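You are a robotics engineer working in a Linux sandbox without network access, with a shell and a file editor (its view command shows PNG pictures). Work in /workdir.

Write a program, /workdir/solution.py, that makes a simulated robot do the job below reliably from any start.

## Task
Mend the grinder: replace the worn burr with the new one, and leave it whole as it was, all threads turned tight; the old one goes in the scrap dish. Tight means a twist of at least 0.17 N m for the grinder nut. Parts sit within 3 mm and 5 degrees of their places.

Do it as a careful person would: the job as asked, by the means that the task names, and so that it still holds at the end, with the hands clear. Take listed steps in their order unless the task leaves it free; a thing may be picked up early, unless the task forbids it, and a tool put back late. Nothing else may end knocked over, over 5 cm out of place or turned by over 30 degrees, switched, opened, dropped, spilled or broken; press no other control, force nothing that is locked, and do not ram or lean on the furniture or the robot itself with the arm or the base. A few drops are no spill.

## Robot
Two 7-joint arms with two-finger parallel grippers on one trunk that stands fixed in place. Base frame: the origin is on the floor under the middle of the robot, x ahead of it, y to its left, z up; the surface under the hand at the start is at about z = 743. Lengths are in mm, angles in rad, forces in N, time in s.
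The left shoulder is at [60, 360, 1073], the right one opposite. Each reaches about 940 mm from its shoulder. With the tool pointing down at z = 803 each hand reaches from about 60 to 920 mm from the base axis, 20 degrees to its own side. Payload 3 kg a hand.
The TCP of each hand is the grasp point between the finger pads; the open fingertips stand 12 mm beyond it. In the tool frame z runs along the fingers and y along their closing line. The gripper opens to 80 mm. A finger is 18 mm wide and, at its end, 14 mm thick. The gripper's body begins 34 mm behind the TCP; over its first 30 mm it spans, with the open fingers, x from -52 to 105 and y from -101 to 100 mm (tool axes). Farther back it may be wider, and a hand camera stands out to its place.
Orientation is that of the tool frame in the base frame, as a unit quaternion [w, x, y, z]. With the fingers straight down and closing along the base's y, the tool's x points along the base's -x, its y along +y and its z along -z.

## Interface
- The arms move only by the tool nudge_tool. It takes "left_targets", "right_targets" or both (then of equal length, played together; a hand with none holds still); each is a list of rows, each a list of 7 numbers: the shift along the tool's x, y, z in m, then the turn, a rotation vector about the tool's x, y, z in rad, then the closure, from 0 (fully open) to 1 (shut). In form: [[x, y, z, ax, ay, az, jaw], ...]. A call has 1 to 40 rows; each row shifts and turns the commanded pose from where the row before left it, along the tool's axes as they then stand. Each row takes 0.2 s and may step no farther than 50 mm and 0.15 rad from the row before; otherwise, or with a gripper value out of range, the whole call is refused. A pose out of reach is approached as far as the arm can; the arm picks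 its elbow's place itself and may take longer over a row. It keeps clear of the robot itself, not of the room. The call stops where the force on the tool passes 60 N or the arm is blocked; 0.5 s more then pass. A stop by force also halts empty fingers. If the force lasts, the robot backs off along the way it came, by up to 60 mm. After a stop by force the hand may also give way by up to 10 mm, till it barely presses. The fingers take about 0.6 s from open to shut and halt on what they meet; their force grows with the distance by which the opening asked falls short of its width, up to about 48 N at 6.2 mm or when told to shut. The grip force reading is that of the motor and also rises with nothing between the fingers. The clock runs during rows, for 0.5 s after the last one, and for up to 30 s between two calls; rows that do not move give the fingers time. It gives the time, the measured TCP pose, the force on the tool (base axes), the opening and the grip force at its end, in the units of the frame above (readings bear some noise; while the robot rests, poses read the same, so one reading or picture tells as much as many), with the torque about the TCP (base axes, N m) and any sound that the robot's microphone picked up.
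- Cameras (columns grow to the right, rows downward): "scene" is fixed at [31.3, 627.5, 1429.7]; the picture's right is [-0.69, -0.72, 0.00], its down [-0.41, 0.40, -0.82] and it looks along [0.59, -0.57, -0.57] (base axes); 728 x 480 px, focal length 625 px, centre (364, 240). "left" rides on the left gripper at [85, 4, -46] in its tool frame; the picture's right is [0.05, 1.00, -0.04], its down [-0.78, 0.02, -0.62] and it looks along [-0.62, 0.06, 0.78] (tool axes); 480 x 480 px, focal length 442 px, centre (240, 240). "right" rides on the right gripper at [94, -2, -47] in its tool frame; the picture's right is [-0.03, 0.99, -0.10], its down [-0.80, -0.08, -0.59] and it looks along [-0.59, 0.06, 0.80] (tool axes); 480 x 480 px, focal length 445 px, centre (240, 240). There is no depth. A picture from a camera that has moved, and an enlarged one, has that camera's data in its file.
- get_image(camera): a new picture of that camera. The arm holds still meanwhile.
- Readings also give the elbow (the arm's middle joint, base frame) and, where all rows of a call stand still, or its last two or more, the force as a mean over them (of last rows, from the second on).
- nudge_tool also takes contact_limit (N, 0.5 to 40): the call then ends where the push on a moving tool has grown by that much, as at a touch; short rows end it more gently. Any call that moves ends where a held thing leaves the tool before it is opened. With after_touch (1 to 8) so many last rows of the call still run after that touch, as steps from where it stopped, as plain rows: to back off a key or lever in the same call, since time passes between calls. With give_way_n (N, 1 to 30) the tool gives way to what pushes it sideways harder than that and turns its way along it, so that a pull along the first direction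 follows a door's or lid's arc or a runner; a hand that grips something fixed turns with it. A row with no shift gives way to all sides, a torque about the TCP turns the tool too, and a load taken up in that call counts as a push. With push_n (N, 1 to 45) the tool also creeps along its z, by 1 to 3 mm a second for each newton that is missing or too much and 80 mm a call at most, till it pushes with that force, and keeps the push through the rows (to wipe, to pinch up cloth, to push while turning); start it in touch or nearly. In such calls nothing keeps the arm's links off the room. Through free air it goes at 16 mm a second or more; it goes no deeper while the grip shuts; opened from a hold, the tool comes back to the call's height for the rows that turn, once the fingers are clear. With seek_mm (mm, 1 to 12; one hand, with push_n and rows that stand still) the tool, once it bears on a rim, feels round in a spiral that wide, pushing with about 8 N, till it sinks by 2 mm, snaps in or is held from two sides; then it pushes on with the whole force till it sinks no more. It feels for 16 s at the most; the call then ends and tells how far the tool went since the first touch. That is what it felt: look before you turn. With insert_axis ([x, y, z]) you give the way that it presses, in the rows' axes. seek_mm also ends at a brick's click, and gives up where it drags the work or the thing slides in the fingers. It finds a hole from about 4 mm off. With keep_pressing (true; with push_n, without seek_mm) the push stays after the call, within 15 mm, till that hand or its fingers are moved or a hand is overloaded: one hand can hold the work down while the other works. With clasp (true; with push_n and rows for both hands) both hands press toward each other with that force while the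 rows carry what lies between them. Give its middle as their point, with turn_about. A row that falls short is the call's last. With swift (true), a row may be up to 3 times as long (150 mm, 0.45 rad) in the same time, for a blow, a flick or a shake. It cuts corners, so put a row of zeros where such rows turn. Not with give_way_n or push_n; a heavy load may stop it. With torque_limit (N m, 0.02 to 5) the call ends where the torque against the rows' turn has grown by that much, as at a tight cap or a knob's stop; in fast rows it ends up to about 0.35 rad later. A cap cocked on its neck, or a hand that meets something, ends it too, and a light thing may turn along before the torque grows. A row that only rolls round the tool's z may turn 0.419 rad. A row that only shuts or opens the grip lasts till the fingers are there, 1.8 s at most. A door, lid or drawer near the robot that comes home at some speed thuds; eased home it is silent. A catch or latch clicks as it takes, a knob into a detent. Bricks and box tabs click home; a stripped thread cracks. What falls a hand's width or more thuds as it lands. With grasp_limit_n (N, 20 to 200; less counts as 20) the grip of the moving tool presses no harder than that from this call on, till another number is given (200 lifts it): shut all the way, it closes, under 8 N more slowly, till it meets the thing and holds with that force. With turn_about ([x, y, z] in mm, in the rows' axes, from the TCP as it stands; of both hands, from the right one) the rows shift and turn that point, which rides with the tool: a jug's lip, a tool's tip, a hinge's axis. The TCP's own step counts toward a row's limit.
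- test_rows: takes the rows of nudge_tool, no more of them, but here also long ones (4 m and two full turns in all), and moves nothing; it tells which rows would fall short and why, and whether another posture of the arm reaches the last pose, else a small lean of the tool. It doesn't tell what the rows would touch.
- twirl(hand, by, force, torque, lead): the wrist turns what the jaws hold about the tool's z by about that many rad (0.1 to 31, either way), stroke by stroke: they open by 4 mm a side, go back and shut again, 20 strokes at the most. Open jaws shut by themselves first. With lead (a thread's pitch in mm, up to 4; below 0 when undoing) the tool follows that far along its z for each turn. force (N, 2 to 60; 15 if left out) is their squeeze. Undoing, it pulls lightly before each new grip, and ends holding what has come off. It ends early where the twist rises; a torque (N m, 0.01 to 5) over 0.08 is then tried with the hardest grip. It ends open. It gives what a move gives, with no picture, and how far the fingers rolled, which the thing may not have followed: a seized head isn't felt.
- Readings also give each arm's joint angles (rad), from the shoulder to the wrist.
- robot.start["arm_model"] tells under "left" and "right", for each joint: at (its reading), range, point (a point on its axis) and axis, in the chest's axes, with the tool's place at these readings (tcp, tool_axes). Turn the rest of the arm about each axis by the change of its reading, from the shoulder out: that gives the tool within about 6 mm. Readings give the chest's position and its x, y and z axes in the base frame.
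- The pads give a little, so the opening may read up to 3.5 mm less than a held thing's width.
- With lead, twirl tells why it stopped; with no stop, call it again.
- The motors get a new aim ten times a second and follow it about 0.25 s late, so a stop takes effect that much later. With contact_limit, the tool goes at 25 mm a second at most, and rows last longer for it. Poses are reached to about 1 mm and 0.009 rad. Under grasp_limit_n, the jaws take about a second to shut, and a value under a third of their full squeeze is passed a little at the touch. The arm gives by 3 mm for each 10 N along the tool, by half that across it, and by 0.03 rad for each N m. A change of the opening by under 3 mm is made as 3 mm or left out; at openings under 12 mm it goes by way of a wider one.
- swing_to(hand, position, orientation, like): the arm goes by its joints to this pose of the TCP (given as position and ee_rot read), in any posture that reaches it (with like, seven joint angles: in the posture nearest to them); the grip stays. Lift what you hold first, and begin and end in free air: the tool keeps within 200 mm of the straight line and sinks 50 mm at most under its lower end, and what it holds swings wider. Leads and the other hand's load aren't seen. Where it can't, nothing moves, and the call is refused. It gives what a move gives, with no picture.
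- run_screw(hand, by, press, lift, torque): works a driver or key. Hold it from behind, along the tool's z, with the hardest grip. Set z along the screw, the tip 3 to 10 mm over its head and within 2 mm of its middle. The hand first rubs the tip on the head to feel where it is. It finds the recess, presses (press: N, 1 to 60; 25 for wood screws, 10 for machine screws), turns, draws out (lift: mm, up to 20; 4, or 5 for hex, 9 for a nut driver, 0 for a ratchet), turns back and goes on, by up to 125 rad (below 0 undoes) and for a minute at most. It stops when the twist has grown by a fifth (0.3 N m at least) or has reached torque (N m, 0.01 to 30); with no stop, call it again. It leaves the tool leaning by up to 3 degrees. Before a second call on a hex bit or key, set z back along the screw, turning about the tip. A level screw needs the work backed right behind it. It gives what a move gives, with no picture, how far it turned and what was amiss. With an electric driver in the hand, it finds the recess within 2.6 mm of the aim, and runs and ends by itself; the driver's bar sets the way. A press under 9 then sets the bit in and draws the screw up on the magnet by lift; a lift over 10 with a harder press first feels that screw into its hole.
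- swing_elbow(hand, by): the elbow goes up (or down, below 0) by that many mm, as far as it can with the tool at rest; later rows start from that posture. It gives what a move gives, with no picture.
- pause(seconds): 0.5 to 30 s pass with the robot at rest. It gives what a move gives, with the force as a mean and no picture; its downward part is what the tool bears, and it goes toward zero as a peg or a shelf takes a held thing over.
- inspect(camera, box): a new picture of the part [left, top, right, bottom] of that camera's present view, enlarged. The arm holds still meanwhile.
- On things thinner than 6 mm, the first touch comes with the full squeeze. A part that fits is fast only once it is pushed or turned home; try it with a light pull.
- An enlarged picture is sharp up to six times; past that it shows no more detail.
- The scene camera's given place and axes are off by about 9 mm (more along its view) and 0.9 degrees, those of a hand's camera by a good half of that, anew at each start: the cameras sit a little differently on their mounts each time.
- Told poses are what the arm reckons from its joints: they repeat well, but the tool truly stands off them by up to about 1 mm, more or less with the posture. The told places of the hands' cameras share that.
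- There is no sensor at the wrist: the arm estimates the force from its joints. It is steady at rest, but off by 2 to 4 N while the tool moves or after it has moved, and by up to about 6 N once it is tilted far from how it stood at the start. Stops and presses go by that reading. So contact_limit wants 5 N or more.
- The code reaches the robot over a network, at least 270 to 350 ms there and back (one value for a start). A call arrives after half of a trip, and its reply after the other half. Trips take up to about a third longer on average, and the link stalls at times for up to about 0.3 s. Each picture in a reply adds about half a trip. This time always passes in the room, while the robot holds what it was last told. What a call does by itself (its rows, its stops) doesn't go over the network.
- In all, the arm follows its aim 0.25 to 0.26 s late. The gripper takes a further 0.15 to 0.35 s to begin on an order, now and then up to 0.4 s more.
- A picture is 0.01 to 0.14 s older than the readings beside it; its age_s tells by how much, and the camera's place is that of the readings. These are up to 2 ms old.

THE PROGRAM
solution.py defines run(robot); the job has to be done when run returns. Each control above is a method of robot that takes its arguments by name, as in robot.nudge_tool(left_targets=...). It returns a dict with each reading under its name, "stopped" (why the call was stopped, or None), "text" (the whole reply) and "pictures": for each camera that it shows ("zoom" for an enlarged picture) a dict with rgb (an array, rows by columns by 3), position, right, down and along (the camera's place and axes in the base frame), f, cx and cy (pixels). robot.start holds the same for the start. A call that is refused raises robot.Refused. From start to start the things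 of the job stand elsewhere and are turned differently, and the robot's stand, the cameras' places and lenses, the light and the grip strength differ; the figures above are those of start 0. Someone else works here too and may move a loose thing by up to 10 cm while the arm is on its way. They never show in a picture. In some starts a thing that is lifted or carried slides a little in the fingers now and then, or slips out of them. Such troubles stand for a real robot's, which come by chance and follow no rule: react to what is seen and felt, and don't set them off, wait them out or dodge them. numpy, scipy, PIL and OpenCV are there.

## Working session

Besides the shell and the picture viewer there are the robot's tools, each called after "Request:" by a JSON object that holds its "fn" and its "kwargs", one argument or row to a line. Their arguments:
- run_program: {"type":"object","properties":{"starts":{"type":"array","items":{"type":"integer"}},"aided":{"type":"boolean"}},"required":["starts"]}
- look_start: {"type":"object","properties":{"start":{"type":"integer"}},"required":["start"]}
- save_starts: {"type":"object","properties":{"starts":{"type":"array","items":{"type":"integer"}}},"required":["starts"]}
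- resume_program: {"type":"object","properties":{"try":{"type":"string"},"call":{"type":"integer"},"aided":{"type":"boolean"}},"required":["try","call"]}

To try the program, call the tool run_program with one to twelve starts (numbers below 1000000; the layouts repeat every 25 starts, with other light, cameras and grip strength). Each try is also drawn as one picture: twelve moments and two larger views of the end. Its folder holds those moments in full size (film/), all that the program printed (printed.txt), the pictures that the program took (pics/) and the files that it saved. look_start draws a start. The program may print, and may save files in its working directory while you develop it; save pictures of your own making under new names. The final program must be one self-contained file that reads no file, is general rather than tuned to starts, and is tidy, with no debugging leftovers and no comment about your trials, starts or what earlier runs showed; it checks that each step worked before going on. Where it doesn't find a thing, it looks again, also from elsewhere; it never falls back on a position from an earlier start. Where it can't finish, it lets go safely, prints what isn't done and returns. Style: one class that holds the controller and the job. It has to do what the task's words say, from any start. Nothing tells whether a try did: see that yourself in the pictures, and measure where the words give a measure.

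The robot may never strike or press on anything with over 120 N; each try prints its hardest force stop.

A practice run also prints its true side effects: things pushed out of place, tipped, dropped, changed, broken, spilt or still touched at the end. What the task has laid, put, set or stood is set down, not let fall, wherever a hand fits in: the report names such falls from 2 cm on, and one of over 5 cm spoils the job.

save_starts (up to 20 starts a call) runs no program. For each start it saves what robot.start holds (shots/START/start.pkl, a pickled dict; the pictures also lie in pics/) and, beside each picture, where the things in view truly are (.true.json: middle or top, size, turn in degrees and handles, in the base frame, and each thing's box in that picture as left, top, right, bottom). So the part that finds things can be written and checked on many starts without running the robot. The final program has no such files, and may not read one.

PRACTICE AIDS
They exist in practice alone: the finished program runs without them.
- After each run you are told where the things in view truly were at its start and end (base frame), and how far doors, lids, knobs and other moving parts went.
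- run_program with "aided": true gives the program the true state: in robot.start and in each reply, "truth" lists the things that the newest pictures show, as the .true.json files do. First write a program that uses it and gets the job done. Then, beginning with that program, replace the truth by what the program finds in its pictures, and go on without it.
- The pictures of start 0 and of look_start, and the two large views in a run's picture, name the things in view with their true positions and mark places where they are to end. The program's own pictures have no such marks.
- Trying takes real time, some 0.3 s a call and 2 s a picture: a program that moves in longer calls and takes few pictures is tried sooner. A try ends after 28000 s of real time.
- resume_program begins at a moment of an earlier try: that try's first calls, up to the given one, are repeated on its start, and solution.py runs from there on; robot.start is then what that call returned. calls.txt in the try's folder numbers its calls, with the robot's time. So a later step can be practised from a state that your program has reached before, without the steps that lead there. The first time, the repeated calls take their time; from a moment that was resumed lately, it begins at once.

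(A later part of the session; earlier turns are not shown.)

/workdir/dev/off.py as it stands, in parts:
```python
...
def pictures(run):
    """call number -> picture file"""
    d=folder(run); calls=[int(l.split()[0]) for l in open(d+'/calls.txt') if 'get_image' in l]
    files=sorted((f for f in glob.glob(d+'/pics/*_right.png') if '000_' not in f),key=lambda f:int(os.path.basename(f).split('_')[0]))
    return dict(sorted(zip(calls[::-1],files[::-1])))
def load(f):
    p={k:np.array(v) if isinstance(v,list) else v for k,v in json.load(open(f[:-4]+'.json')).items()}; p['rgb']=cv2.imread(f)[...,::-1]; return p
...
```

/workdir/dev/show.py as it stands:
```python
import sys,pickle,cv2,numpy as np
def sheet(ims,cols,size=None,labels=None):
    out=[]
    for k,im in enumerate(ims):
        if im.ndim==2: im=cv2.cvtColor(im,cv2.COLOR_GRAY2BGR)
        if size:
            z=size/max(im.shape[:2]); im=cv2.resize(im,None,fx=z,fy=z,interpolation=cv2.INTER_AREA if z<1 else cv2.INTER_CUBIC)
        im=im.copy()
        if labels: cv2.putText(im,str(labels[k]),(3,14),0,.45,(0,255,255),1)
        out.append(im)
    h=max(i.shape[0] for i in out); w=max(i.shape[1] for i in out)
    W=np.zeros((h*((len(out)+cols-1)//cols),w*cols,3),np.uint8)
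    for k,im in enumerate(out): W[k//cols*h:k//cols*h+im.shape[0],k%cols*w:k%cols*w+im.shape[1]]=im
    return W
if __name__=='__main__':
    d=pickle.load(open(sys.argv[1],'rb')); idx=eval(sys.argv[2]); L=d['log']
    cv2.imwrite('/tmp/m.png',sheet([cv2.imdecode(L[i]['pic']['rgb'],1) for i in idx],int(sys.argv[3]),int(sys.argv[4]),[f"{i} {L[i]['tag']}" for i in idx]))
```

Request:
{"fn": "run_program", "kwargs": {
  "starts": [150,151,152,153,154,155,156,157,158,159,160,161]
}}

```text
start 150: the program ran to its end; ended at 841 s after 360 calls; force stops 0; side effects: none; picture: runs/050_start150/film.png
truly, at the start (base frame, mm): grinder foot middle [401.0, 61.0, 821.0], turned -144.0 degrees; burr middle [390.0, 204.0, 756.0], turned -31.0 degrees; grinder barrel middle [401.0, 61.0, 810.0], turned -144.0 degrees; grinder head middle [401.0, 61.0, 870.0], turned -144.0 degrees; grinder nut middle [401.0, 61.0, 899.0], turned -78.0 degrees; mill scrap top [549.0, 132.0, 747.0], turned -172.0 degrees; grinder leaflet middle [848.0, 169.0, 880.0], turned -80.0 degrees; scrap dish middle [549.0, 132.0, 749.0], turned -172.0 degrees
truly, at the end (base frame, mm): grinder foot middle [402.0, 57.0, 821.0], turned -143.0 degrees; grinder barrel middle [403.0, 56.0, 809.0], turned -135.0 degrees; grinder head middle [403.0, 57.0, 870.0], turned -133.0 degrees; grinder nut middle [402.0, 57.0, 898.0], turned -153.0 degrees; worn burr middle [548.0, 131.0, 756.0], turned -121.0 degrees; mill scrap top [549.0, 132.0, 747.0], turned -172.0 degrees; spares dish middle [388.0, 219.0, 749.0], turned -82.0 degrees; scrap dish middle [549.0, 132.0, 749.0], turned -172.0 degrees
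The grinder is mended.

start 151: the program ran to its end; ended at 831 s after 350 calls; force stops 0; side effects: none; picture: runs/050_start151/film.png
truly, at the start (base frame, mm): grinder foot middle [500.0, -80.0, 819.0], turned -54.0 degrees; burr middle [501.0, 41.0, 757.0], turned 162.0 degrees; grinder barrel middle [500.0, -80.0, 808.0], turned -54.0 degrees; grinder head middle [500.0, -80.0, 866.0], turned -54.0 degrees; grinder nut middle [500.0, -80.0, 894.0], turned -55.0 degrees; mill scrap top [688.0, 22.0, 748.0], turned 73.0 degrees; spares dish middle [523.0, 45.0, 750.0], turned -94.0 degrees; scrap dish middle [688.0, 22.0, 750.0], turned 73.0 degrees
truly, at the end (base frame, mm): grinder foot middle [501.0, -84.0, 819.0], turned -54.0 degrees; burr middle [502.0, -85.0, 772.0], turned -95.0 degrees; grinder barrel middle [503.0, -85.0, 808.0], turned -61.0 degrees; grinder head middle [502.0, -84.0, 866.0], turned -44.0 degrees; grinder nut middle [501.0, -84.0, 893.0], turned -15.0 degrees; worn burr middle [687.0, 23.0, 757.0], turned 175.0 degrees; mill scrap top [689.0, 22.0, 748.0], turned 72.0 degrees; spares dish middle [523.0, 45.0, 750.0], turned -94.0 degrees; scrap dish middle [689.0, 22.0, 750.0], turned 72.0 degrees
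The grinder is mended.

start 152: the program ran to its end; ended at 889 s after 355 calls; force stops 0; side effects: none; picture: runs/050_start152/film.png
truly, at the start (base frame, mm): grinder foot middle [584.0, -169.0, 817.0], turned -107.0 degrees; burr middle [371.0, -23.0, 751.0], turned 140.0 degrees; grinder barrel middle [584.0, -169.0, 805.0], turned -107.0 degrees; grinder head middle [584.0, -169.0, 866.0], turned -107.0 degrees; grinder nut middle [584.0, -169.0, 894.0], turned -107.0 degrees; mill scrap top [593.0, -24.0, 741.0], turned -140.0 degrees; spares dish middle [396.0, -28.0, 743.0], turned -117.0 degrees
truly, at the end (base frame, mm): grinder foot middle [586.0, -172.0, 817.0], turned -105.0 degrees; burr middle [587.0, -173.0, 767.0], turned 104.0 degrees; grinder barrel middle [588.0, -173.0, 805.0], turned -95.0 degrees; grinder head middle [587.0, -173.0, 866.0], turned -93.0 degrees; grinder nut middle [586.0, -172.0, 894.0], turned -119.0 degrees; worn burr middle [595.0, -25.0, 751.0], turned -44.0 degrees; mill scrap top [593.0, -24.0, 741.0], turned -140.0 degrees; grinder leaflet middle [842.0, -198.0, 864.0], turned -95.0 degrees; scrap dish middle [593.0, -24.0, 743.0], turned -140.0 degrees
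The grinder is mended.

start 153: the program ran to its end; ended at 898 s after 361 calls; force stops 0; side effects: none; picture: runs/050_start153/film.png
truly, at the start (base frame, mm): grinder foot middle [531.0, -129.0, 831.0], turned -122.0 degrees; burr middle [455.0, 15.0, 763.0], turned 172.0 degrees; grinder barrel middle [531.0, -129.0, 819.0], turned -122.0 degrees; grinder head middle [531.0, -129.0, 881.0], turned -122.0 degrees; grinder nut middle [531.0, -129.0, 911.0], turned -122.0 degrees; mill scrap top [695.0, -181.0, 753.0], turned -69.0 degrees; spares dish middle [484.0, 18.0, 755.0], turned -106.0 degrees
truly, at the end (base frame, mm): grinder foot middle [533.0, -131.0, 831.0], turned -123.0 degrees; grinder barrel middle [534.0, -133.0, 819.0], turned -115.0 degrees; grinder head middle [534.0, -131.0, 881.0], turned -114.0 degrees; grinder nut middle [533.0, -131.0, 911.0], turned -99.0 degrees; worn burr middle [694.0, -180.0, 763.0], turned -121.0 degrees; mill scrap top [695.0, -180.0, 753.0], turned -69.0 degrees; spares dish middle [484.0, 18.0, 755.0], turned -106.0 degrees; scrap dish middle [695.0, -180.0, 755.0], turned -69.0 degrees
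The grinder is mended.

start 154: the program ran to its end; ended at 855 s after 359 calls; force stops 0; side effects: none; picture: runs/050_start154/film.png
truly, at the start (base frame, mm): grinder foot middle [585.0, -84.0, 828.0], turned -28.0 degrees; burr middle [422.0, -7.0, 762.0], turned 58.0 degrees; grinder barrel middle [585.0, -84.0, 817.0], turned -28.0 degrees; grinder head middle [585.0, -84.0, 877.0], turned -28.0 degrees; grinder nut middle [585.0, -84.0, 906.0], turned -173.0 degrees; mill scrap top [686.0, 59.0, 753.0], turned -60.0 degrees
truly, at the end (base frame, mm): grinder foot middle [587.0, -89.0, 828.0], turned -30.0 degrees; grinder barrel middle [588.0, -89.0, 817.0], turned -6.0 degrees; grinder head middle [587.0, -89.0, 877.0], turned -21.0 degrees; grinder nut middle [587.0, -89.0, 906.0], turned -5.0 degrees; worn burr middle [688.0, 60.0, 762.0], turned -152.0 degrees; mill scrap top [686.0, 59.0, 753.0], turned -60.0 degrees; scrap dish middle [686.0, 59.0, 755.0], turned -60.0 degrees; spares dish middle [439.0, 5.0, 755.0], turned -62.0 degrees; grinder leaflet middle [879.0, 78.0, 875.0], turned -57.0 degrees
The grinder is mended.

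start 155: the program ran to its end; ended at 859 s after 355 calls; force stops 0; side effects: none; picture: runs/050_start155/film.png
truly, at the start (base frame, mm): grinder foot middle [433.0, 46.0, 815.0], turned -160.0 degrees; burr middle [427.0, 172.0, 753.0], turned -108.0 degrees; grinder barrel middle [433.0, 46.0, 804.0], turned -160.0 degrees; grinder head middle [433.0, 46.0, 862.0], turned -160.0 degrees; grinder nut middle [433.0, 46.0, 891.0], turned 86.0 degrees; mill scrap top [581.0, 90.0, 744.0], turned -50.0 degrees; spares dish middle [417.0, 159.0, 746.0], turned -68.0 degrees; scrap dish middle [581.0, 90.0, 746.0], turned -50.0 degrees; box leaflet middle [935.0, -306.0, 877.0], turned -80.0 degrees
truly, at the end (base frame, mm): grinder foot middle [434.0, 43.0, 815.0], turned -159.0 degrees; grinder barrel middle [434.0, 43.0, 804.0], turned -148.0 degrees; grinder head middle [434.0, 44.0, 862.0], turned -149.0 degrees; grinder nut middle [434.0, 43.0, 889.0], turned -73.0 degrees; worn burr middle [580.0, 91.0, 753.0], turned -155.0 degrees; mill scrap top [581.0, 90.0, 744.0], turned -50.0 degrees; spares dish middle [417.0, 159.0, 746.0], turned -68.0 degrees; scrap dish middle [581.0, 90.0, 746.0], turned -50.0 degrees
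The grinder is mended.

start 156: the program ran to its end; ended at 1081 s after 460 calls; force stops 0; side effects: none; picture: runs/050_start156/film.png
truly, at the start (base frame, mm): grinder foot middle [764.0, -15.0, 821.0], turned -74.0 degrees; burr middle [457.0, 2.0, 757.0], turned 104.0 degrees; grinder barrel middle [764.0, -15.0, 809.0], turned -74.0 degrees; grinder head middle [764.0, -15.0, 869.0], turned -74.0 degrees; grinder nut middle [764.0, -15.0, 897.0], turned -74.0 degrees; mill scrap top [615.0, -33.0, 748.0], turned -75.0 degrees; scrap dish middle [615.0, -33.0, 750.0], turned -75.0 degrees; spares dish middle [456.0, 27.0, 750.0], turned -130.0 degrees
truly, at the end (base frame, mm): grinder foot middle [768.0, -18.0, 821.0], turned -73.0 degrees; grinder barrel middle [769.0, -18.0, 809.0], turned -59.0 degrees; grinder head middle [768.0, -18.0, 869.0], turned -24.0 degrees; grinder nut middle [768.0, -18.0, 896.0], turned -115.0 degrees; worn burr middle [617.0, -31.0, 757.0], turned -65.0 degrees; mill scrap top [615.0, -32.0, 748.0], turned -75.0 degrees; scrap dish middle [615.0, -32.0, 750.0], turned -75.0 degrees; spares dish middle [456.0, 27.0, 750.0], turned -130.0 degrees; grinder leaflet middle [946.0, -40.0, 881.0], turned -89.0 degrees
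Trying again: the head slipped out of the fingers.
Trying again: the head is not where it was.
The grinder is mended.

start 157: the program ran to its end; ended at 931 s after 395 calls; force stops 0; side effects: none; picture: runs/050_start157/film.png
truly, at the start (base frame, mm): grinder foot middle [477.0, 57.0, 824.0], turned -114.0 degrees; burr middle [317.0, 22.0, 761.0], turned -19.0 degrees; grinder barrel middle [477.0, 57.0, 813.0], turned -114.0 degrees; grinder head middle [477.0, 57.0, 871.0], turned -114.0 degrees; grinder nut middle [477.0, 57.0, 900.0], turned 96.0 degrees; grinder leaflet middle [779.0, 107.0, 879.0], turned -84.0 degrees; scrap dish middle [515.0, 201.0, 754.0], turned -75.0 degrees; box leaflet middle [878.0, -322.0, 879.0], turned -81.0 degrees
truly, at the end (base frame, mm): grinder foot middle [479.0, 55.0, 824.0], turned -114.0 degrees; grinder barrel middle [480.0, 55.0, 813.0], turned -104.0 degrees; grinder head middle [479.0, 55.0, 871.0], turned -104.0 degrees; grinder nut middle [479.0, 55.0, 899.0], turned 179.0 degrees; worn burr middle [518.0, 203.0, 761.0], turned -72.0 degrees; mill scrap top [515.0, 201.0, 752.0], turned -75.0 degrees; spares dish middle [346.0, 26.0, 754.0], turned -81.0 degrees; scrap dish middle [515.0, 201.0, 754.0], turned -75.0 degrees; grinder leaflet middle [779.0, 107.0, 879.0], turned -84.0 degrees
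Trying again: the barrel sticks on the shaft.
The grinder is mended.

start 158: the program ran to its end; ended at 929 s after 360 calls; force stops 0; side effects: none; picture: runs/050_start158/film.png
truly, at the start (base frame, mm): grinder foot middle [435.0, -60.0, 827.0], turned -118.0 degrees; burr middle [350.0, 141.0, 761.0], turned -74.0 degrees; grinder barrel middle [435.0, -60.0, 815.0], turned -118.0 degrees; grinder head middle [435.0, -60.0, 876.0], turned -118.0 degrees; grinder nut middle [435.0, -60.0, 906.0], turned 31.0 degrees; mill scrap top [535.0, 124.0, 752.0], turned -95.0 degrees; scrap dish middle [535.0, 124.0, 754.0], turned -95.0 degrees; grinder leaflet middle [809.0, 6.0, 885.0], turned -92.0 degrees; spares dish middle [357.0, 114.0, 754.0], turned -99.0 degrees; box leaflet middle [762.0, -432.0, 885.0], turned -93.0 degrees
truly, at the end (base frame, mm): grinder foot middle [436.0, -65.0, 827.0], turned -119.0 degrees; grinder barrel middle [435.0, -64.0, 815.0], turned -108.0 degrees; grinder head middle [436.0, -64.0, 876.0], turned -109.0 degrees; grinder nut middle [436.0, -65.0, 904.0], turned -83.0 degrees; worn burr middle [536.0, 122.0, 761.0], turned -101.0 degrees; mill scrap top [535.0, 124.0, 752.0], turned -95.0 degrees; scrap dish middle [535.0, 124.0, 754.0], turned -95.0 degrees; spares dish middle [357.0, 114.0, 754.0], turned -99.0 degrees
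The grinder is mended.

start 159: the program ran to its end; ended at 888 s after 354 calls; force stops 0; side effects: none; picture: runs/050_start159/film.png
truly, at the start (base frame, mm): grinder foot middle [658.0, -89.0, 814.0], turned -34.0 degrees; burr middle [565.0, 49.0, 749.0], turned -24.0 degrees; grinder barrel middle [658.0, -89.0, 802.0], turned -34.0 degrees; grinder head middle [658.0, -89.0, 862.0], turned -34.0 degrees; grinder nut middle [658.0, -89.0, 891.0], turned -34.0 degrees; mill scrap top [773.0, 24.0, 740.0], turned -73.0 degrees; spares dish middle [570.0, 35.0, 742.0], turned -69.0 degrees
truly, at the end (base frame, mm): grinder foot middle [660.0, -91.0, 814.0], turned -36.0 degrees; burr middle [660.0, -91.0, 765.0], turned -9.0 degrees; grinder barrel middle [660.0, -91.0, 802.0], turned -17.0 degrees; grinder head middle [660.0, -91.0, 862.0], turned -24.0 degrees; grinder nut middle [660.0, -91.0, 890.0], turned -44.0 degrees; worn burr middle [774.0, 23.0, 749.0], turned -15.0 degrees; mill scrap top [773.0, 24.0, 740.0], turned -73.0 degrees; spares dish middle [570.0, 35.0, 742.0], turned -69.0 degrees; scrap dish middle [773.0, 24.0, 742.0], turned -73.0 degrees
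The grinder is mended.

start 160: the program ran to its end; ended at 945 s after 401 calls; force stops 0; side effects: none; picture: runs/050_start160/film.png
truly, at the start (base frame, mm): grinder foot middle [501.0, 32.0, 825.0], turned -81.0 degrees; burr middle [401.0, 138.0, 760.0], turned -119.0 degrees; grinder barrel middle [501.0, 32.0, 813.0], turned -81.0 degrees; grinder head middle [501.0, 32.0, 873.0], turned -81.0 degrees; grinder nut middle [501.0, 32.0, 903.0], turned -163.0 degrees; mill scrap top [558.0, 223.0, 750.0], turned 105.0 degrees; scrap dish middle [558.0, 223.0, 752.0], turned 105.0 degrees
truly, at the end (base frame, mm): grinder foot middle [502.0, 29.0, 825.0], turned -82.0 degrees; grinder barrel middle [503.0, 28.0, 813.0], turned -69.0 degrees; grinder head middle [503.0, 29.0, 873.0], turned -102.0 degrees; grinder nut middle [502.0, 29.0, 902.0], turned -45.0 degrees; worn burr middle [558.0, 226.0, 760.0], turned -40.0 degrees; mill scrap top [558.0, 223.0, 750.0], turned 105.0 degrees; spares dish middle [424.0, 132.0, 752.0], turned -66.0 degrees; scrap dish middle [558.0, 223.0, 752.0], turned 105.0 degrees
Trying again: the barrel slipped out of the fingers.
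The grinder is mended.

start 161: the program ran to its end; ended at 952 s after 400 calls; force stops 0; side effects: none; picture: runs/050_start161/film.png
truly, at the start (base frame, mm): grinder foot middle [514.0, -139.0, 813.0], turned -116.0 degrees; burr middle [384.0, -16.0, 744.0], turned -72.0 degrees; grinder barrel middle [514.0, -139.0, 801.0], turned -116.0 degrees; grinder head middle [514.0, -139.0, 864.0], turned -116.0 degrees; grinder nut middle [514.0, -139.0, 895.0], turned 177.0 degrees; scrap dish middle [552.0, 15.0, 736.0], turned -97.0 degrees
truly, at the end (base frame, mm): grinder foot middle [515.0, -142.0, 813.0], turned -118.0 degrees; grinder barrel middle [516.0, -144.0, 801.0], turned -168.0 degrees; grinder head middle [515.0, -143.0, 864.0], turned -100.0 degrees; grinder nut middle [515.0, -142.0, 894.0], turned -68.0 degrees; worn burr middle [552.0, 13.0, 744.0], turned -58.0 degrees; mill scrap top [552.0, 15.0, 734.0], turned -97.0 degrees; scrap dish middle [552.0, 15.0, 736.0], turned -97.0 degrees; spares dish middle [412.0, -21.0, 736.0], turned -107.0 degrees
Trying again: the barrel slipped out of the fingers.
Trying again: the head is not where it was.
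The grinder is mended.
```

View /workdir/runs/050_start161/film.png

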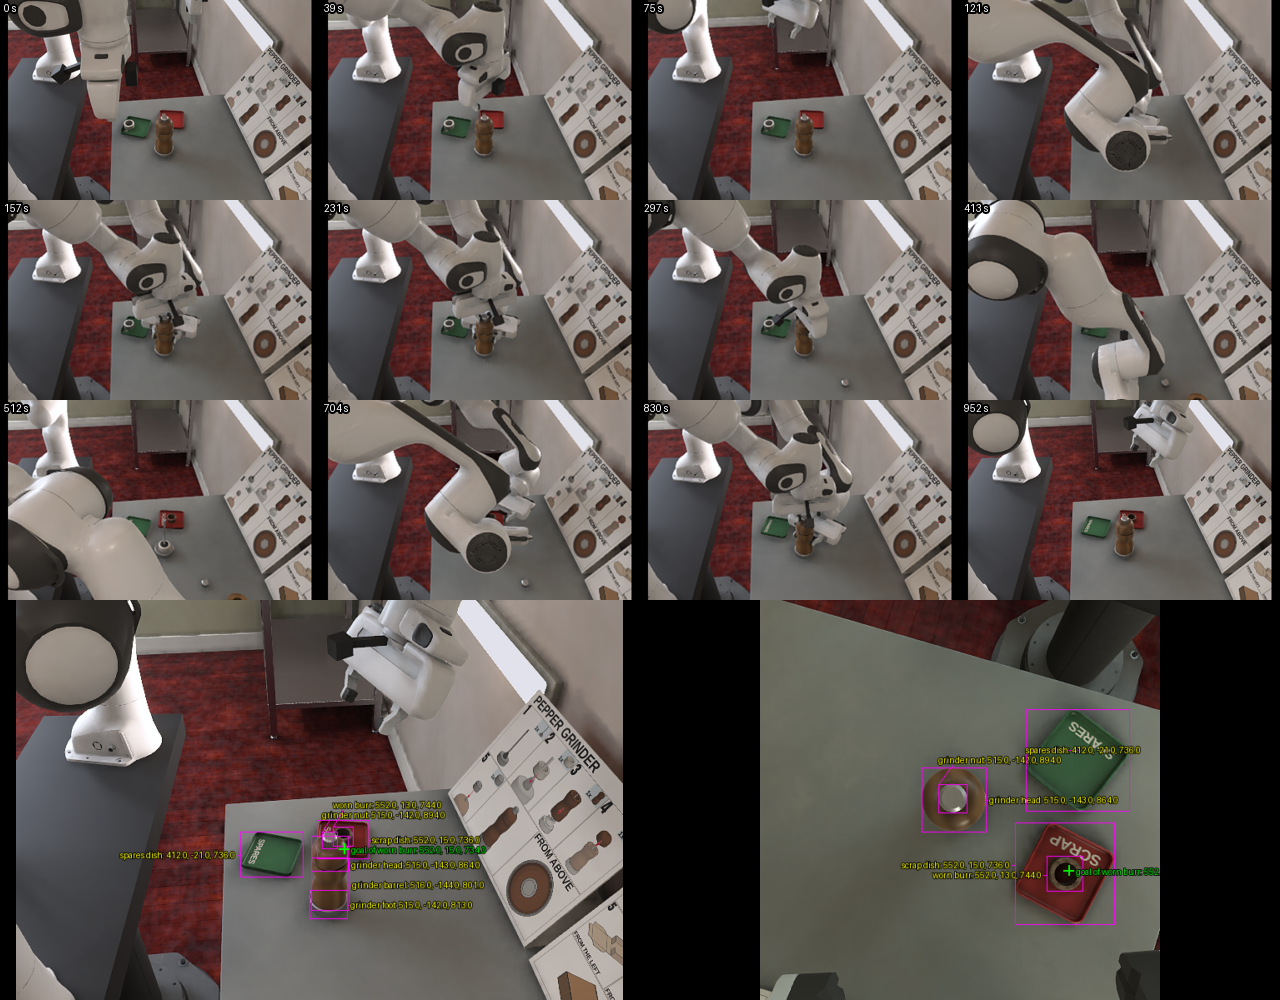

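Request:
{"fn": "run_program", "kwargs": {
  "starts": [162,163,164,165,166,167,168,169,170,171,172,173]
}}

```text
start 162: the program ran to its end; ended at 959 s after 371 calls; force stops 0; side effects: none; picture: runs/051_start162/film.png
truly, at the start (base frame, mm): grinder foot middle [513.0, 28.0, 818.0], turned -41.0 degrees; burr middle [336.0, 95.0, 751.0], turned -8.0 degrees; grinder barrel middle [513.0, 28.0, 806.0], turned -41.0 degrees; grinder head middle [513.0, 28.0, 868.0], turned -41.0 degrees; grinder nut middle [513.0, 28.0, 897.0], turned -41.0 degrees; mill scrap top [521.0, 143.0, 742.0], turned -74.0 degrees; scrap dish middle [521.0, 143.0, 744.0], turned -74.0 degrees; grinder leaflet middle [825.0, 114.0, 874.0], turned -78.0 degrees; spares dish middle [347.0, 82.0, 744.0], turned -67.0 degrees
truly, at the end (base frame, mm): grinder foot middle [516.0, 25.0, 818.0], turned -40.0 degrees; grinder barrel middle [516.0, 25.0, 806.0], turned -27.0 degrees; grinder head middle [516.0, 25.0, 868.0], turned -24.0 degrees; grinder nut middle [516.0, 25.0, 897.0], turned -39.0 degrees; worn burr middle [523.0, 145.0, 751.0], turned -146.0 degrees; mill scrap top [521.0, 143.0, 742.0], turned -74.0 degrees; scrap dish middle [521.0, 143.0, 744.0], turned -74.0 degrees; spares dish middle [347.0, 82.0, 744.0], turned -67.0 degrees
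The grinder is mended.

start 163: the program ran to its end; ended at 910 s after 388 calls; force stops 0; side effects: none; picture: runs/051_start163/film.png
truly, at the start (base frame, mm): grinder foot middle [347.0, -161.0, 828.0], turned -85.0 degrees; burr middle [385.0, 0.0, 761.0], turned 37.0 degrees; grinder barrel middle [347.0, -161.0, 816.0], turned -85.0 degrees; grinder head middle [347.0, -161.0, 877.0], turned -85.0 degrees; grinder nut middle [347.0, -161.0, 906.0], turned -85.0 degrees; mill scrap top [520.0, -149.0, 752.0], turned -133.0 degrees
truly, at the end (base frame, mm): grinder foot middle [346.0, -163.0, 828.0], turned -86.0 degrees; grinder barrel middle [347.0, -164.0, 816.0], turned -52.0 degrees; grinder head middle [346.0, -164.0, 877.0], turned -72.0 degrees; grinder nut middle [346.0, -163.0, 906.0], turned -57.0 degrees; worn burr middle [518.0, -150.0, 761.0], turned 40.0 degrees; mill scrap top [520.0, -149.0, 752.0], turned -133.0 degrees; spares dish middle [372.0, -8.0, 754.0], turned -98.0 degrees; scrap dish middle [520.0, -149.0, 754.0], turned -133.0 degrees
Trying again: the nut slipped out of the fingers.
Trying again: the head slipped out of the fingers.
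The grinder is mended.

start 164: the program ran to its end; ended at 959 s after 390 calls; force stops 0; side effects: none; picture: runs/051_start164/film.png
truly, at the start (base frame, mm): grinder foot middle [713.0, -97.0, 811.0], turned -3.0 degrees; burr middle [525.0, -7.0, 746.0], turned -18.0 degrees; grinder barrel middle [713.0, -97.0, 799.0], turned -3.0 degrees; grinder head middle [713.0, -97.0, 859.0], turned -3.0 degrees; grinder nut middle [713.0, -97.0, 887.0], turned -3.0 degrees; mill scrap top [699.0, 134.0, 737.0], turned -19.0 degrees; scrap dish middle [699.0, 134.0, 739.0], turned -19.0 degrees; spares dish middle [543.0, -27.0, 739.0], turned -36.0 degrees
truly, at the end (base frame, mm): grinder foot middle [713.0, -99.0, 811.0], turned -5.0 degrees; grinder barrel middle [714.0, -99.0, 799.0], turned -3.0 degrees; grinder head middle [714.0, -99.0, 859.0], turned 3.0 degrees; grinder nut middle [713.0, -99.0, 887.0], turned -11.0 degrees; worn burr middle [698.0, 133.0, 746.0], turned -19.0 degrees; mill scrap top [699.0, 134.0, 737.0], turned -19.0 degrees; spares dish middle [543.0, -27.0, 739.0], turned -36.0 degrees
Trying again: the barrel is not where it was.
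The grinder is mended.

start 165: the program ran to its end; ended at 881 s after 378 calls; force stops 0; side effects: none; picture: runs/051_start165/film.png
truly, at the start (base frame, mm): grinder foot middle [579.0, 74.0, 820.0], turned -83.0 degrees; burr middle [460.0, 78.0, 753.0], turned -166.0 degrees; grinder barrel middle [579.0, 74.0, 808.0], turned -83.0 degrees; grinder head middle [579.0, 74.0, 870.0], turned -83.0 degrees; grinder nut middle [579.0, 74.0, 899.0], turned -83.0 degrees; mill scrap top [685.0, 120.0, 744.0], turned -66.0 degrees
truly, at the end (base frame, mm): grinder foot middle [581.0, 71.0, 820.0], turned -83.0 degrees; grinder barrel middle [581.0, 71.0, 808.0], turned -73.0 degrees; grinder head middle [582.0, 71.0, 870.0], turned -71.0 degrees; grinder nut middle [581.0, 71.0, 899.0], turned -40.0 degrees; worn burr middle [685.0, 120.0, 753.0], turned -74.0 degrees; mill scrap top [686.0, 120.0, 744.0], turned -66.0 degrees; spares dish middle [467.0, 97.0, 746.0], turned -36.0 degrees; scrap dish middle [686.0, 120.0, 746.0], turned -66.0 degrees
Trying again: the right arm fell short.
Trying again: the head is not where it was.
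The grinder is mended.

start 166: the program ran to its end; ended at 1034 s after 574 calls; force stops 0; side effects: none; picture: runs/051_start166/film.png
truly, at the start (base frame, mm): grinder foot middle [714.0, -8.0, 814.0], turned -96.0 degrees; burr middle [504.0, 39.0, 750.0], turned -7.0 degrees; grinder barrel middle [714.0, -8.0, 802.0], turned -96.0 degrees; grinder head middle [714.0, -8.0, 861.0], turned -96.0 degrees; grinder nut middle [714.0, -8.0, 890.0], turned -144.0 degrees; mill scrap top [744.0, 132.0, 741.0], turned -77.0 degrees
truly, at the end (base frame, mm): grinder foot middle [717.0, -11.0, 814.0], turned -99.0 degrees; burr middle [717.0, -11.0, 766.0], turned -19.0 degrees; grinder barrel middle [718.0, -11.0, 802.0], turned -88.0 degrees; grinder head middle [718.0, -11.0, 861.0], turned -88.0 degrees; grinder nut middle [717.0, -11.0, 888.0], turned 9.0 degrees; worn burr middle [742.0, 133.0, 750.0], turned -91.0 degrees; mill scrap top [744.0, 132.0, 741.0], turned -77.0 degrees; spares dish middle [520.0, 14.0, 743.0], turned -130.0 degrees; scrap dish middle [744.0, 132.0, 743.0], turned -77.0 degrees
The grinder is mended.

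start 167: the program ran to its end; ended at 950 s after 373 calls; force stops 0; side effects: none; picture: runs/051_start167/film.png
truly, at the start (base frame, mm): grinder foot middle [554.0, -223.0, 826.0], turned -75.0 degrees; burr middle [412.0, 19.0, 762.0], turned 17.0 degrees; grinder barrel middle [554.0, -223.0, 814.0], turned -75.0 degrees; grinder head middle [554.0, -223.0, 873.0], turned -75.0 degrees; grinder nut middle [554.0, -223.0, 902.0], turned 167.0 degrees; mill scrap top [570.0, -58.0, 753.0], turned -129.0 degrees; scrap dish middle [570.0, -58.0, 755.0], turned -129.0 degrees; spares dish middle [426.0, 26.0, 755.0], turned -118.0 degrees
truly, at the end (base frame, mm): grinder foot middle [555.0, -225.0, 826.0], turned -74.0 degrees; grinder head middle [556.0, -226.0, 873.0], turned -64.0 degrees; grinder nut middle [555.0, -225.0, 901.0], turned -52.0 degrees; worn burr middle [571.0, -59.0, 762.0], turned -10.0 degrees; mill scrap top [570.0, -58.0, 753.0], turned -129.0 degrees; scrap dish middle [570.0, -58.0, 755.0], turned -129.0 degrees
The grinder is mended.

start 168: the program ran to its end; ended at 994 s after 413 calls; force stops 0; side effects: none; picture: runs/051_start168/film.png
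truly, at the start (base frame, mm): grinder foot middle [505.0, -95.0, 820.0], turned -114.0 degrees; burr middle [375.0, 54.0, 751.0], turned -157.0 degrees; grinder barrel middle [505.0, -95.0, 808.0], turned -114.0 degrees; grinder head middle [505.0, -95.0, 871.0], turned -114.0 degrees; grinder nut middle [505.0, -95.0, 901.0], turned -143.0 degrees; mill scrap top [545.0, 61.0, 742.0], turned -24.0 degrees
truly, at the end (base frame, mm): grinder foot middle [506.0, -98.0, 820.0], turned -115.0 degrees; grinder barrel middle [507.0, -99.0, 808.0], turned -107.0 degrees; grinder head middle [506.0, -98.0, 871.0], turned -98.0 degrees; grinder nut middle [506.0, -98.0, 900.0], turned -101.0 degrees; worn burr middle [545.0, 62.0, 751.0], turned -73.0 degrees; mill scrap top [545.0, 61.0, 742.0], turned -24.0 degrees; grinder leaflet middle [847.0, -74.0, 875.0], turned -98.0 degrees; scrap dish middle [545.0, 61.0, 744.0], turned -24.0 degrees
Trying again: the head sticks on the shaft.
The grinder is mended.

start 169: the program ran to its end; ended at 952 s after 371 calls; force stops 0; side effects: none; picture: runs/051_start169/film.png
truly, at the start (base frame, mm): grinder foot middle [533.0, -114.0, 811.0], turned -109.0 degrees; burr middle [479.0, 107.0, 745.0], turned 32.0 degrees; grinder barrel middle [533.0, -114.0, 799.0], turned -109.0 degrees; grinder head middle [533.0, -114.0, 860.0], turned -109.0 degrees; grinder nut middle [533.0, -114.0, 889.0], turned -109.0 degrees; mill scrap top [645.0, -18.0, 736.0], turned -94.0 degrees; spares dish middle [466.0, 115.0, 738.0], turned -102.0 degrees; scrap dish middle [645.0, -18.0, 738.0], turned -94.0 degrees
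truly, at the end (base frame, mm): grinder foot middle [535.0, -119.0, 811.0], turned -110.0 degrees; grinder barrel middle [535.0, -118.0, 799.0], turned -102.0 degrees; grinder head middle [535.0, -118.0, 860.0], turned -100.0 degrees; grinder nut middle [535.0, -119.0, 889.0], turned -37.0 degrees; worn burr middle [645.0, -13.0, 745.0], turned -97.0 degrees; mill scrap top [645.0, -18.0, 736.0], turned -94.0 degrees; scrap dish middle [645.0, -18.0, 738.0], turned -94.0 degrees
The grinder is mended.

start 170: the program ran to its end; ended at 915 s after 367 calls; force stops 0; side effects: none; picture: runs/051_start170/film.png
truly, at the start (base frame, mm): grinder foot middle [587.0, -63.0, 824.0], turned -71.0 degrees; burr middle [398.0, 70.0, 759.0], turned 137.0 degrees; grinder barrel middle [587.0, -63.0, 813.0], turned -71.0 degrees; grinder head middle [587.0, -63.0, 873.0], turned -71.0 degrees; grinder nut middle [587.0, -63.0, 901.0], turned -71.0 degrees; mill scrap top [681.0, 127.0, 750.0], turned -71.0 degrees; spares dish middle [412.0, 67.0, 752.0], turned -77.0 degrees; scrap dish middle [681.0, 127.0, 752.0], turned -71.0 degrees
truly, at the end (base frame, mm): grinder foot middle [588.0, -65.0, 824.0], turned -71.0 degrees; grinder barrel middle [589.0, -67.0, 813.0], turned -63.0 degrees; grinder head middle [589.0, -66.0, 873.0], turned -63.0 degrees; grinder nut middle [588.0, -65.0, 901.0], turned -36.0 degrees; worn burr middle [678.0, 127.0, 759.0], turned -169.0 degrees; mill scrap top [678.0, 127.0, 750.0], turned -71.0 degrees; scrap dish middle [678.0, 127.0, 752.0], turned -71.0 degrees; spares dish middle [412.0, 67.0, 752.0], turned -77.0 degrees
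The grinder is mended.

start 171: the program ran to its end; ended at 858 s after 359 calls; force stops 0; side effects: none; picture: runs/051_start171/film.png
truly, at the start (base frame, mm): grinder foot middle [598.0, -31.0, 829.0], turned -97.0 degrees; burr middle [678.0, 139.0, 759.0], turned -107.0 degrees; grinder barrel middle [598.0, -31.0, 817.0], turned -97.0 degrees; grinder head middle [598.0, -31.0, 881.0], turned -97.0 degrees; grinder nut middle [598.0, -31.0, 912.0], turned -135.0 degrees; mill scrap top [711.0, -96.0, 749.0], turned -50.0 degrees; spares dish middle [687.0, 123.0, 751.0], turned -77.0 degrees
truly, at the end (base frame, mm): grinder foot middle [599.0, -34.0, 829.0], turned -99.0 degrees; burr middle [600.0, -34.0, 777.0], turned -13.0 degrees; grinder barrel middle [600.0, -35.0, 817.0], turned -110.0 degrees; grinder head middle [600.0, -34.0, 881.0], turned -90.0 degrees; grinder nut middle [599.0, -34.0, 911.0], turned -111.0 degrees; worn burr middle [715.0, -94.0, 759.0], turned -168.0 degrees; mill scrap top [712.0, -96.0, 749.0], turned -50.0 degrees; scrap dish middle [712.0, -96.0, 751.0], turned -50.0 degrees
The grinder is mended.

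start 172: the program ran to its end; ended at 867 s after 356 calls; force stops 0; side effects: none; picture: runs/051_start172/film.png
truly, at the start (base frame, mm): grinder foot middle [560.0, 25.0, 823.0], turned -109.0 degrees; burr middle [540.0, 194.0, 758.0], turned -87.0 degrees; grinder barrel middle [560.0, 25.0, 811.0], turned -109.0 degrees; grinder head middle [560.0, 25.0, 870.0], turned -109.0 degrees; grinder nut middle [560.0, 25.0, 899.0], turned 155.0 degrees; mill scrap top [698.0, 142.0, 749.0], turned -151.0 degrees; spares dish middle [524.0, 208.0, 751.0], turned -73.0 degrees; scrap dish middle [698.0, 142.0, 751.0], turned -151.0 degrees
truly, at the end (base frame, mm): grinder foot middle [561.0, 24.0, 823.0], turned -110.0 degrees; burr middle [561.0, 24.0, 774.0], turned 36.0 degrees; grinder barrel middle [561.0, 23.0, 811.0], turned -100.0 degrees; grinder head middle [561.0, 23.0, 870.0], turned -98.0 degrees; grinder nut middle [561.0, 24.0, 898.0], turned -99.0 degrees; worn burr middle [697.0, 141.0, 758.0], turned -96.0 degrees; mill scrap top [698.0, 142.0, 749.0], turned -151.0 degrees; spares dish middle [524.0, 208.0, 751.0], turned -73.0 degrees
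The grinder is mended.

start 173: the program ran to its end; ended at 947 s after 419 calls; force stops 0; side effects: none; picture: runs/051_start173/film.png
truly, at the start (base frame, mm): grinder foot middle [458.0, -43.0, 828.0], turned -161.0 degrees; burr middle [395.0, 99.0, 762.0], turned -57.0 degrees; grinder barrel middle [458.0, -43.0, 816.0], turned -161.0 degrees; grinder head middle [458.0, -43.0, 876.0], turned -161.0 degrees; grinder nut middle [458.0, -43.0, 904.0], turned -161.0 degrees; mill scrap top [632.0, 58.0, 753.0], turned -11.0 degrees; scrap dish middle [632.0, 58.0, 755.0], turned -11.0 degrees; spares dish middle [420.0, 106.0, 755.0], turned -62.0 degrees; grinder leaflet middle [848.0, 60.0, 875.0], turned -80.0 degrees
truly, at the end (base frame, mm): grinder foot middle [459.0, -46.0, 828.0], turned -161.0 degrees; grinder barrel middle [459.0, -45.0, 816.0], turned -151.0 degrees; grinder head middle [460.0, -46.0, 876.0], turned -93.0 degrees; grinder nut middle [459.0, -46.0, 904.0], turned -145.0 degrees; worn burr middle [634.0, 58.0, 762.0], turned -171.0 degrees; mill scrap top [632.0, 58.0, 753.0], turned -11.0 degrees; spares dish middle [420.0, 106.0, 755.0], turned -62.0 degrees; scrap dish middle [632.0, 58.0, 755.0], turned -11.0 degrees
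Trying again: the head slipped out of the fingers.
Trying again: an arm brushed against something.
Trying again: an arm brushed against something.
The grinder is mended.
```

```bash
cd /workdir; cat dev/seq.py; python - <<'EOF'
import sys; sys.path.insert(0,'/workdir/dev')
from off import *
P=pictures('051_start173'); T={int(l.split()[0]):l.split()[1] for l in open('/workdir/runs/051_start173/calls.txt')}
for n,f in P.items():
    if n>95:
        d=json.load(open(f[:-4]+'.json')); print(n,T[n],[round(x) for x in d['position']],[round(x,1) for x in d['along']],end=' | ')
EOF
grep -h "leant on" runs/*/log.txt | sed 's/.* J \[[^]]*\]//' | cut -c1-250 | sort | uniq -c | head
```

```text
from off import *
# seq.py RUN t0 t1: the hand pictures of a time span -> pics/pp.png
r=sys.argv[1]; P=pictures(r); T={int(l.split()[0]):float(l.split()[1]) for l in open(folder(r)+'/calls.txt') if l[0].isdigit()}
ims=[]
for k,f in P.items():
    if float(sys.argv[2])<T[k]<float(sys.argv[3]):
        im=cv2.resize(cv2.imread(f),(220,220),interpolation=cv2.INTER_AREA); cv2.putText(im,f'#{k} {T[k]:.0f}s',(5,16),0,.5,(0,255,255),1); ims.append(im)
ims=ims[:30]
while len(ims)%6: ims.append(ims[0]*0)
cv2.imwrite('/workdir/pics/pp.png',np.vstack([np.hstack(ims[i:i+6]) for i in range(0,len(ims),6)]))
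108 282.6 [531, -205, 882] [0.5, 0.3, -0.8] | 111 285.9 [355, -98, 1093] [0.4, 0.2, -0.9] | 114 288.7 [387, -100, 1000] [0.4, 0.3, -0.8] | 126 321.8 [433, -310, 892] [0.5, 0.2, -0.8] | 129 325.2 [336, -84, 1056] [0.4, 0.1, -0.9] | 133 335.6 [474, -144, 934] [-0.1, 0.7, -0.7] | 147 377.7 [647, -379, 912] [0.1, 0.7, -0.7] | 150 382.0 [622, 74, 1084] [0.0, -0.0, -1.0] | 153 385.2 [377, 32, 986] [0.3, -0.3, -0.9] | 156 393.8 [471, -123, 915] [-0.1, 0.6, -0.8] | 170 427.7 [621, 74, 1084] [0.0, -0.0, -1.0] | 174 432.1 [554, 137, 968] [0.3, -0.3, -0.9] | 177 435.4 [353, 55, 1096] [0.3, -0.3, -0.9] | 181 440.4 [297, 151, 969] [0.4, -0.2, -0.9] | 184 448.7 [433, 96, 924] [-0.3, 0.0, -0.9] | 186 450.6 [406, 100, 904] [-0.3, 0.0, -0.9] | 196 475.4 [470, -126, 928] [-0.1, 0.6, -0.8] | 197 476.0 [470, -126, 928] [-0.1, 0.6, -0.8] | 200 479.8 [634, -156, 1035] [0.1, -0.5, -0.9] | 204 490.8 [631, -374, 914] [0.3, 0.7, -0.7] | 206 492.5 [639, -352, 909] [0.3, 0.7, -0.7] | 218 522.5 [475, -145, 934] [-0.1, 0.7, -0.7] | 219 523.2 [475, -145, 934] [-0.1, 0.7, -0.7] | 222 527.5 [484, -167, 987] [0.1, -0.4, -0.9] | 225 534.2 [430, -296, 893] [0.5, 0.1, -0.8] | 227 535.9 [432, -294, 868] [0.5, 0.1, -0.8] | 236 552.5 [323, -92, 1097] [0.4, 0.2, -0.9] | 239 555.8 [472, -187, 1233] [0.0, 0.0, -1.0] | 243 563.1 [414, -82, 952] [0.4, -0.3, -0.9] | 246 568.2 [487, -236, 952] [0.0, 0.5, -0.9] | 249 578.3 [492, -191, 914] [0.0, 0.4, -0.9] | 251 580.0 [492, -170, 901] [0.0, 0.4, -0.9] | 261 602.4 [352, 54, 1097] [0.3, -0.3, -0.9] | 265 609.8 [520, -200, 960] [0.3, -0.4, -0.9] | 268 614.9 [542, -369, 960] [0.2, 0.4, -0.9] | 271 626.2 [606, -327, 918] [-0.2, 0.4, -0.9] | 273 628.1 [596, -310, 905] [-0.2, 0.4, -0.9] | 288 662.9 [316, -27, 1097] [0.5, -0.1, -0.9] | 291 666.9 [555, -297, 985] [0.5, -0.1, -0.9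] | 294 672.5 [578, -293, 892] [0.5, -0.1, -0.8] | 296 674.4 [580, -293, 869] [0.5, -0.1, -0.8] | 301 685.0 [385, -100, 1002] [0.4, 0.3, -0.8] | 306 695.6 [386, -99, 996] [0.4, 0.3, -0.8] | 307 696.3 [386, -99, 996] [0.4, 0.3, -0.8] | 311 703.8 [523, -226, 961] [0.4, 0.3, -0.9] | 314 709.4 [476, -125, 1104] [-0.1, 0.3, -1.0] | 318 722.2 [476, -125, 1104] [-0.1, 0.3, -1.0] | 326 741.6 [524, -190, 884] [0.5, 0.2, -0.8] | 328 743.7 [526, -190, 842] [0.5, 0.2, -0.8] | 333 752.5 [493, -129, 993] [-0.2, 0.5, -0.8] | 407 927.2 [471, -133, 1032] [-0.1, 0.5, -0.8] | 410 933.5 [622, 75, 1084] [0.0, -0.0, -1.0] | 414 937.8 [554, 139, 968] [0.3, -0.3, -0.9] | 419 946.5 [436, -55, 1223] [0.0, 0.0, -1.0] |       1   the right forearm leant on something, up to 10 N
      1   the right forearm leant on something, up to 20 N
      1   the right wrist leant on something, up to 37 N stops so far: 1
      1   the right wrist leant on something, up to 41 N hardest press of base, trunk or arm so far: 37 N
      2   the right wrist leant on something, up to 5 N
      1   the right wrist leant on something, up to 5 N stops so far: 1
      1  STOP stopped in row 11 (right hand): the arm was blocked; the commanded pose is now the measure the right wrist leant on something, up to 33 N stops so far: 1
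      1  STOP stopped in row 4 (right hand): the arm was blocked (hand on something outside); the comman the right wrist leant on something, up to 32 N
      1  STOP stopped in row 5 (right hand): the arm was blocked; the commanded pose is now the measured the right wrist leant on something, up to 32 N
      1  STOP stopped in row 7 (right hand): the arm was blocked; the commanded pose is now the measured the right wrist leant on something, up to 37 N stops so far: 1
```

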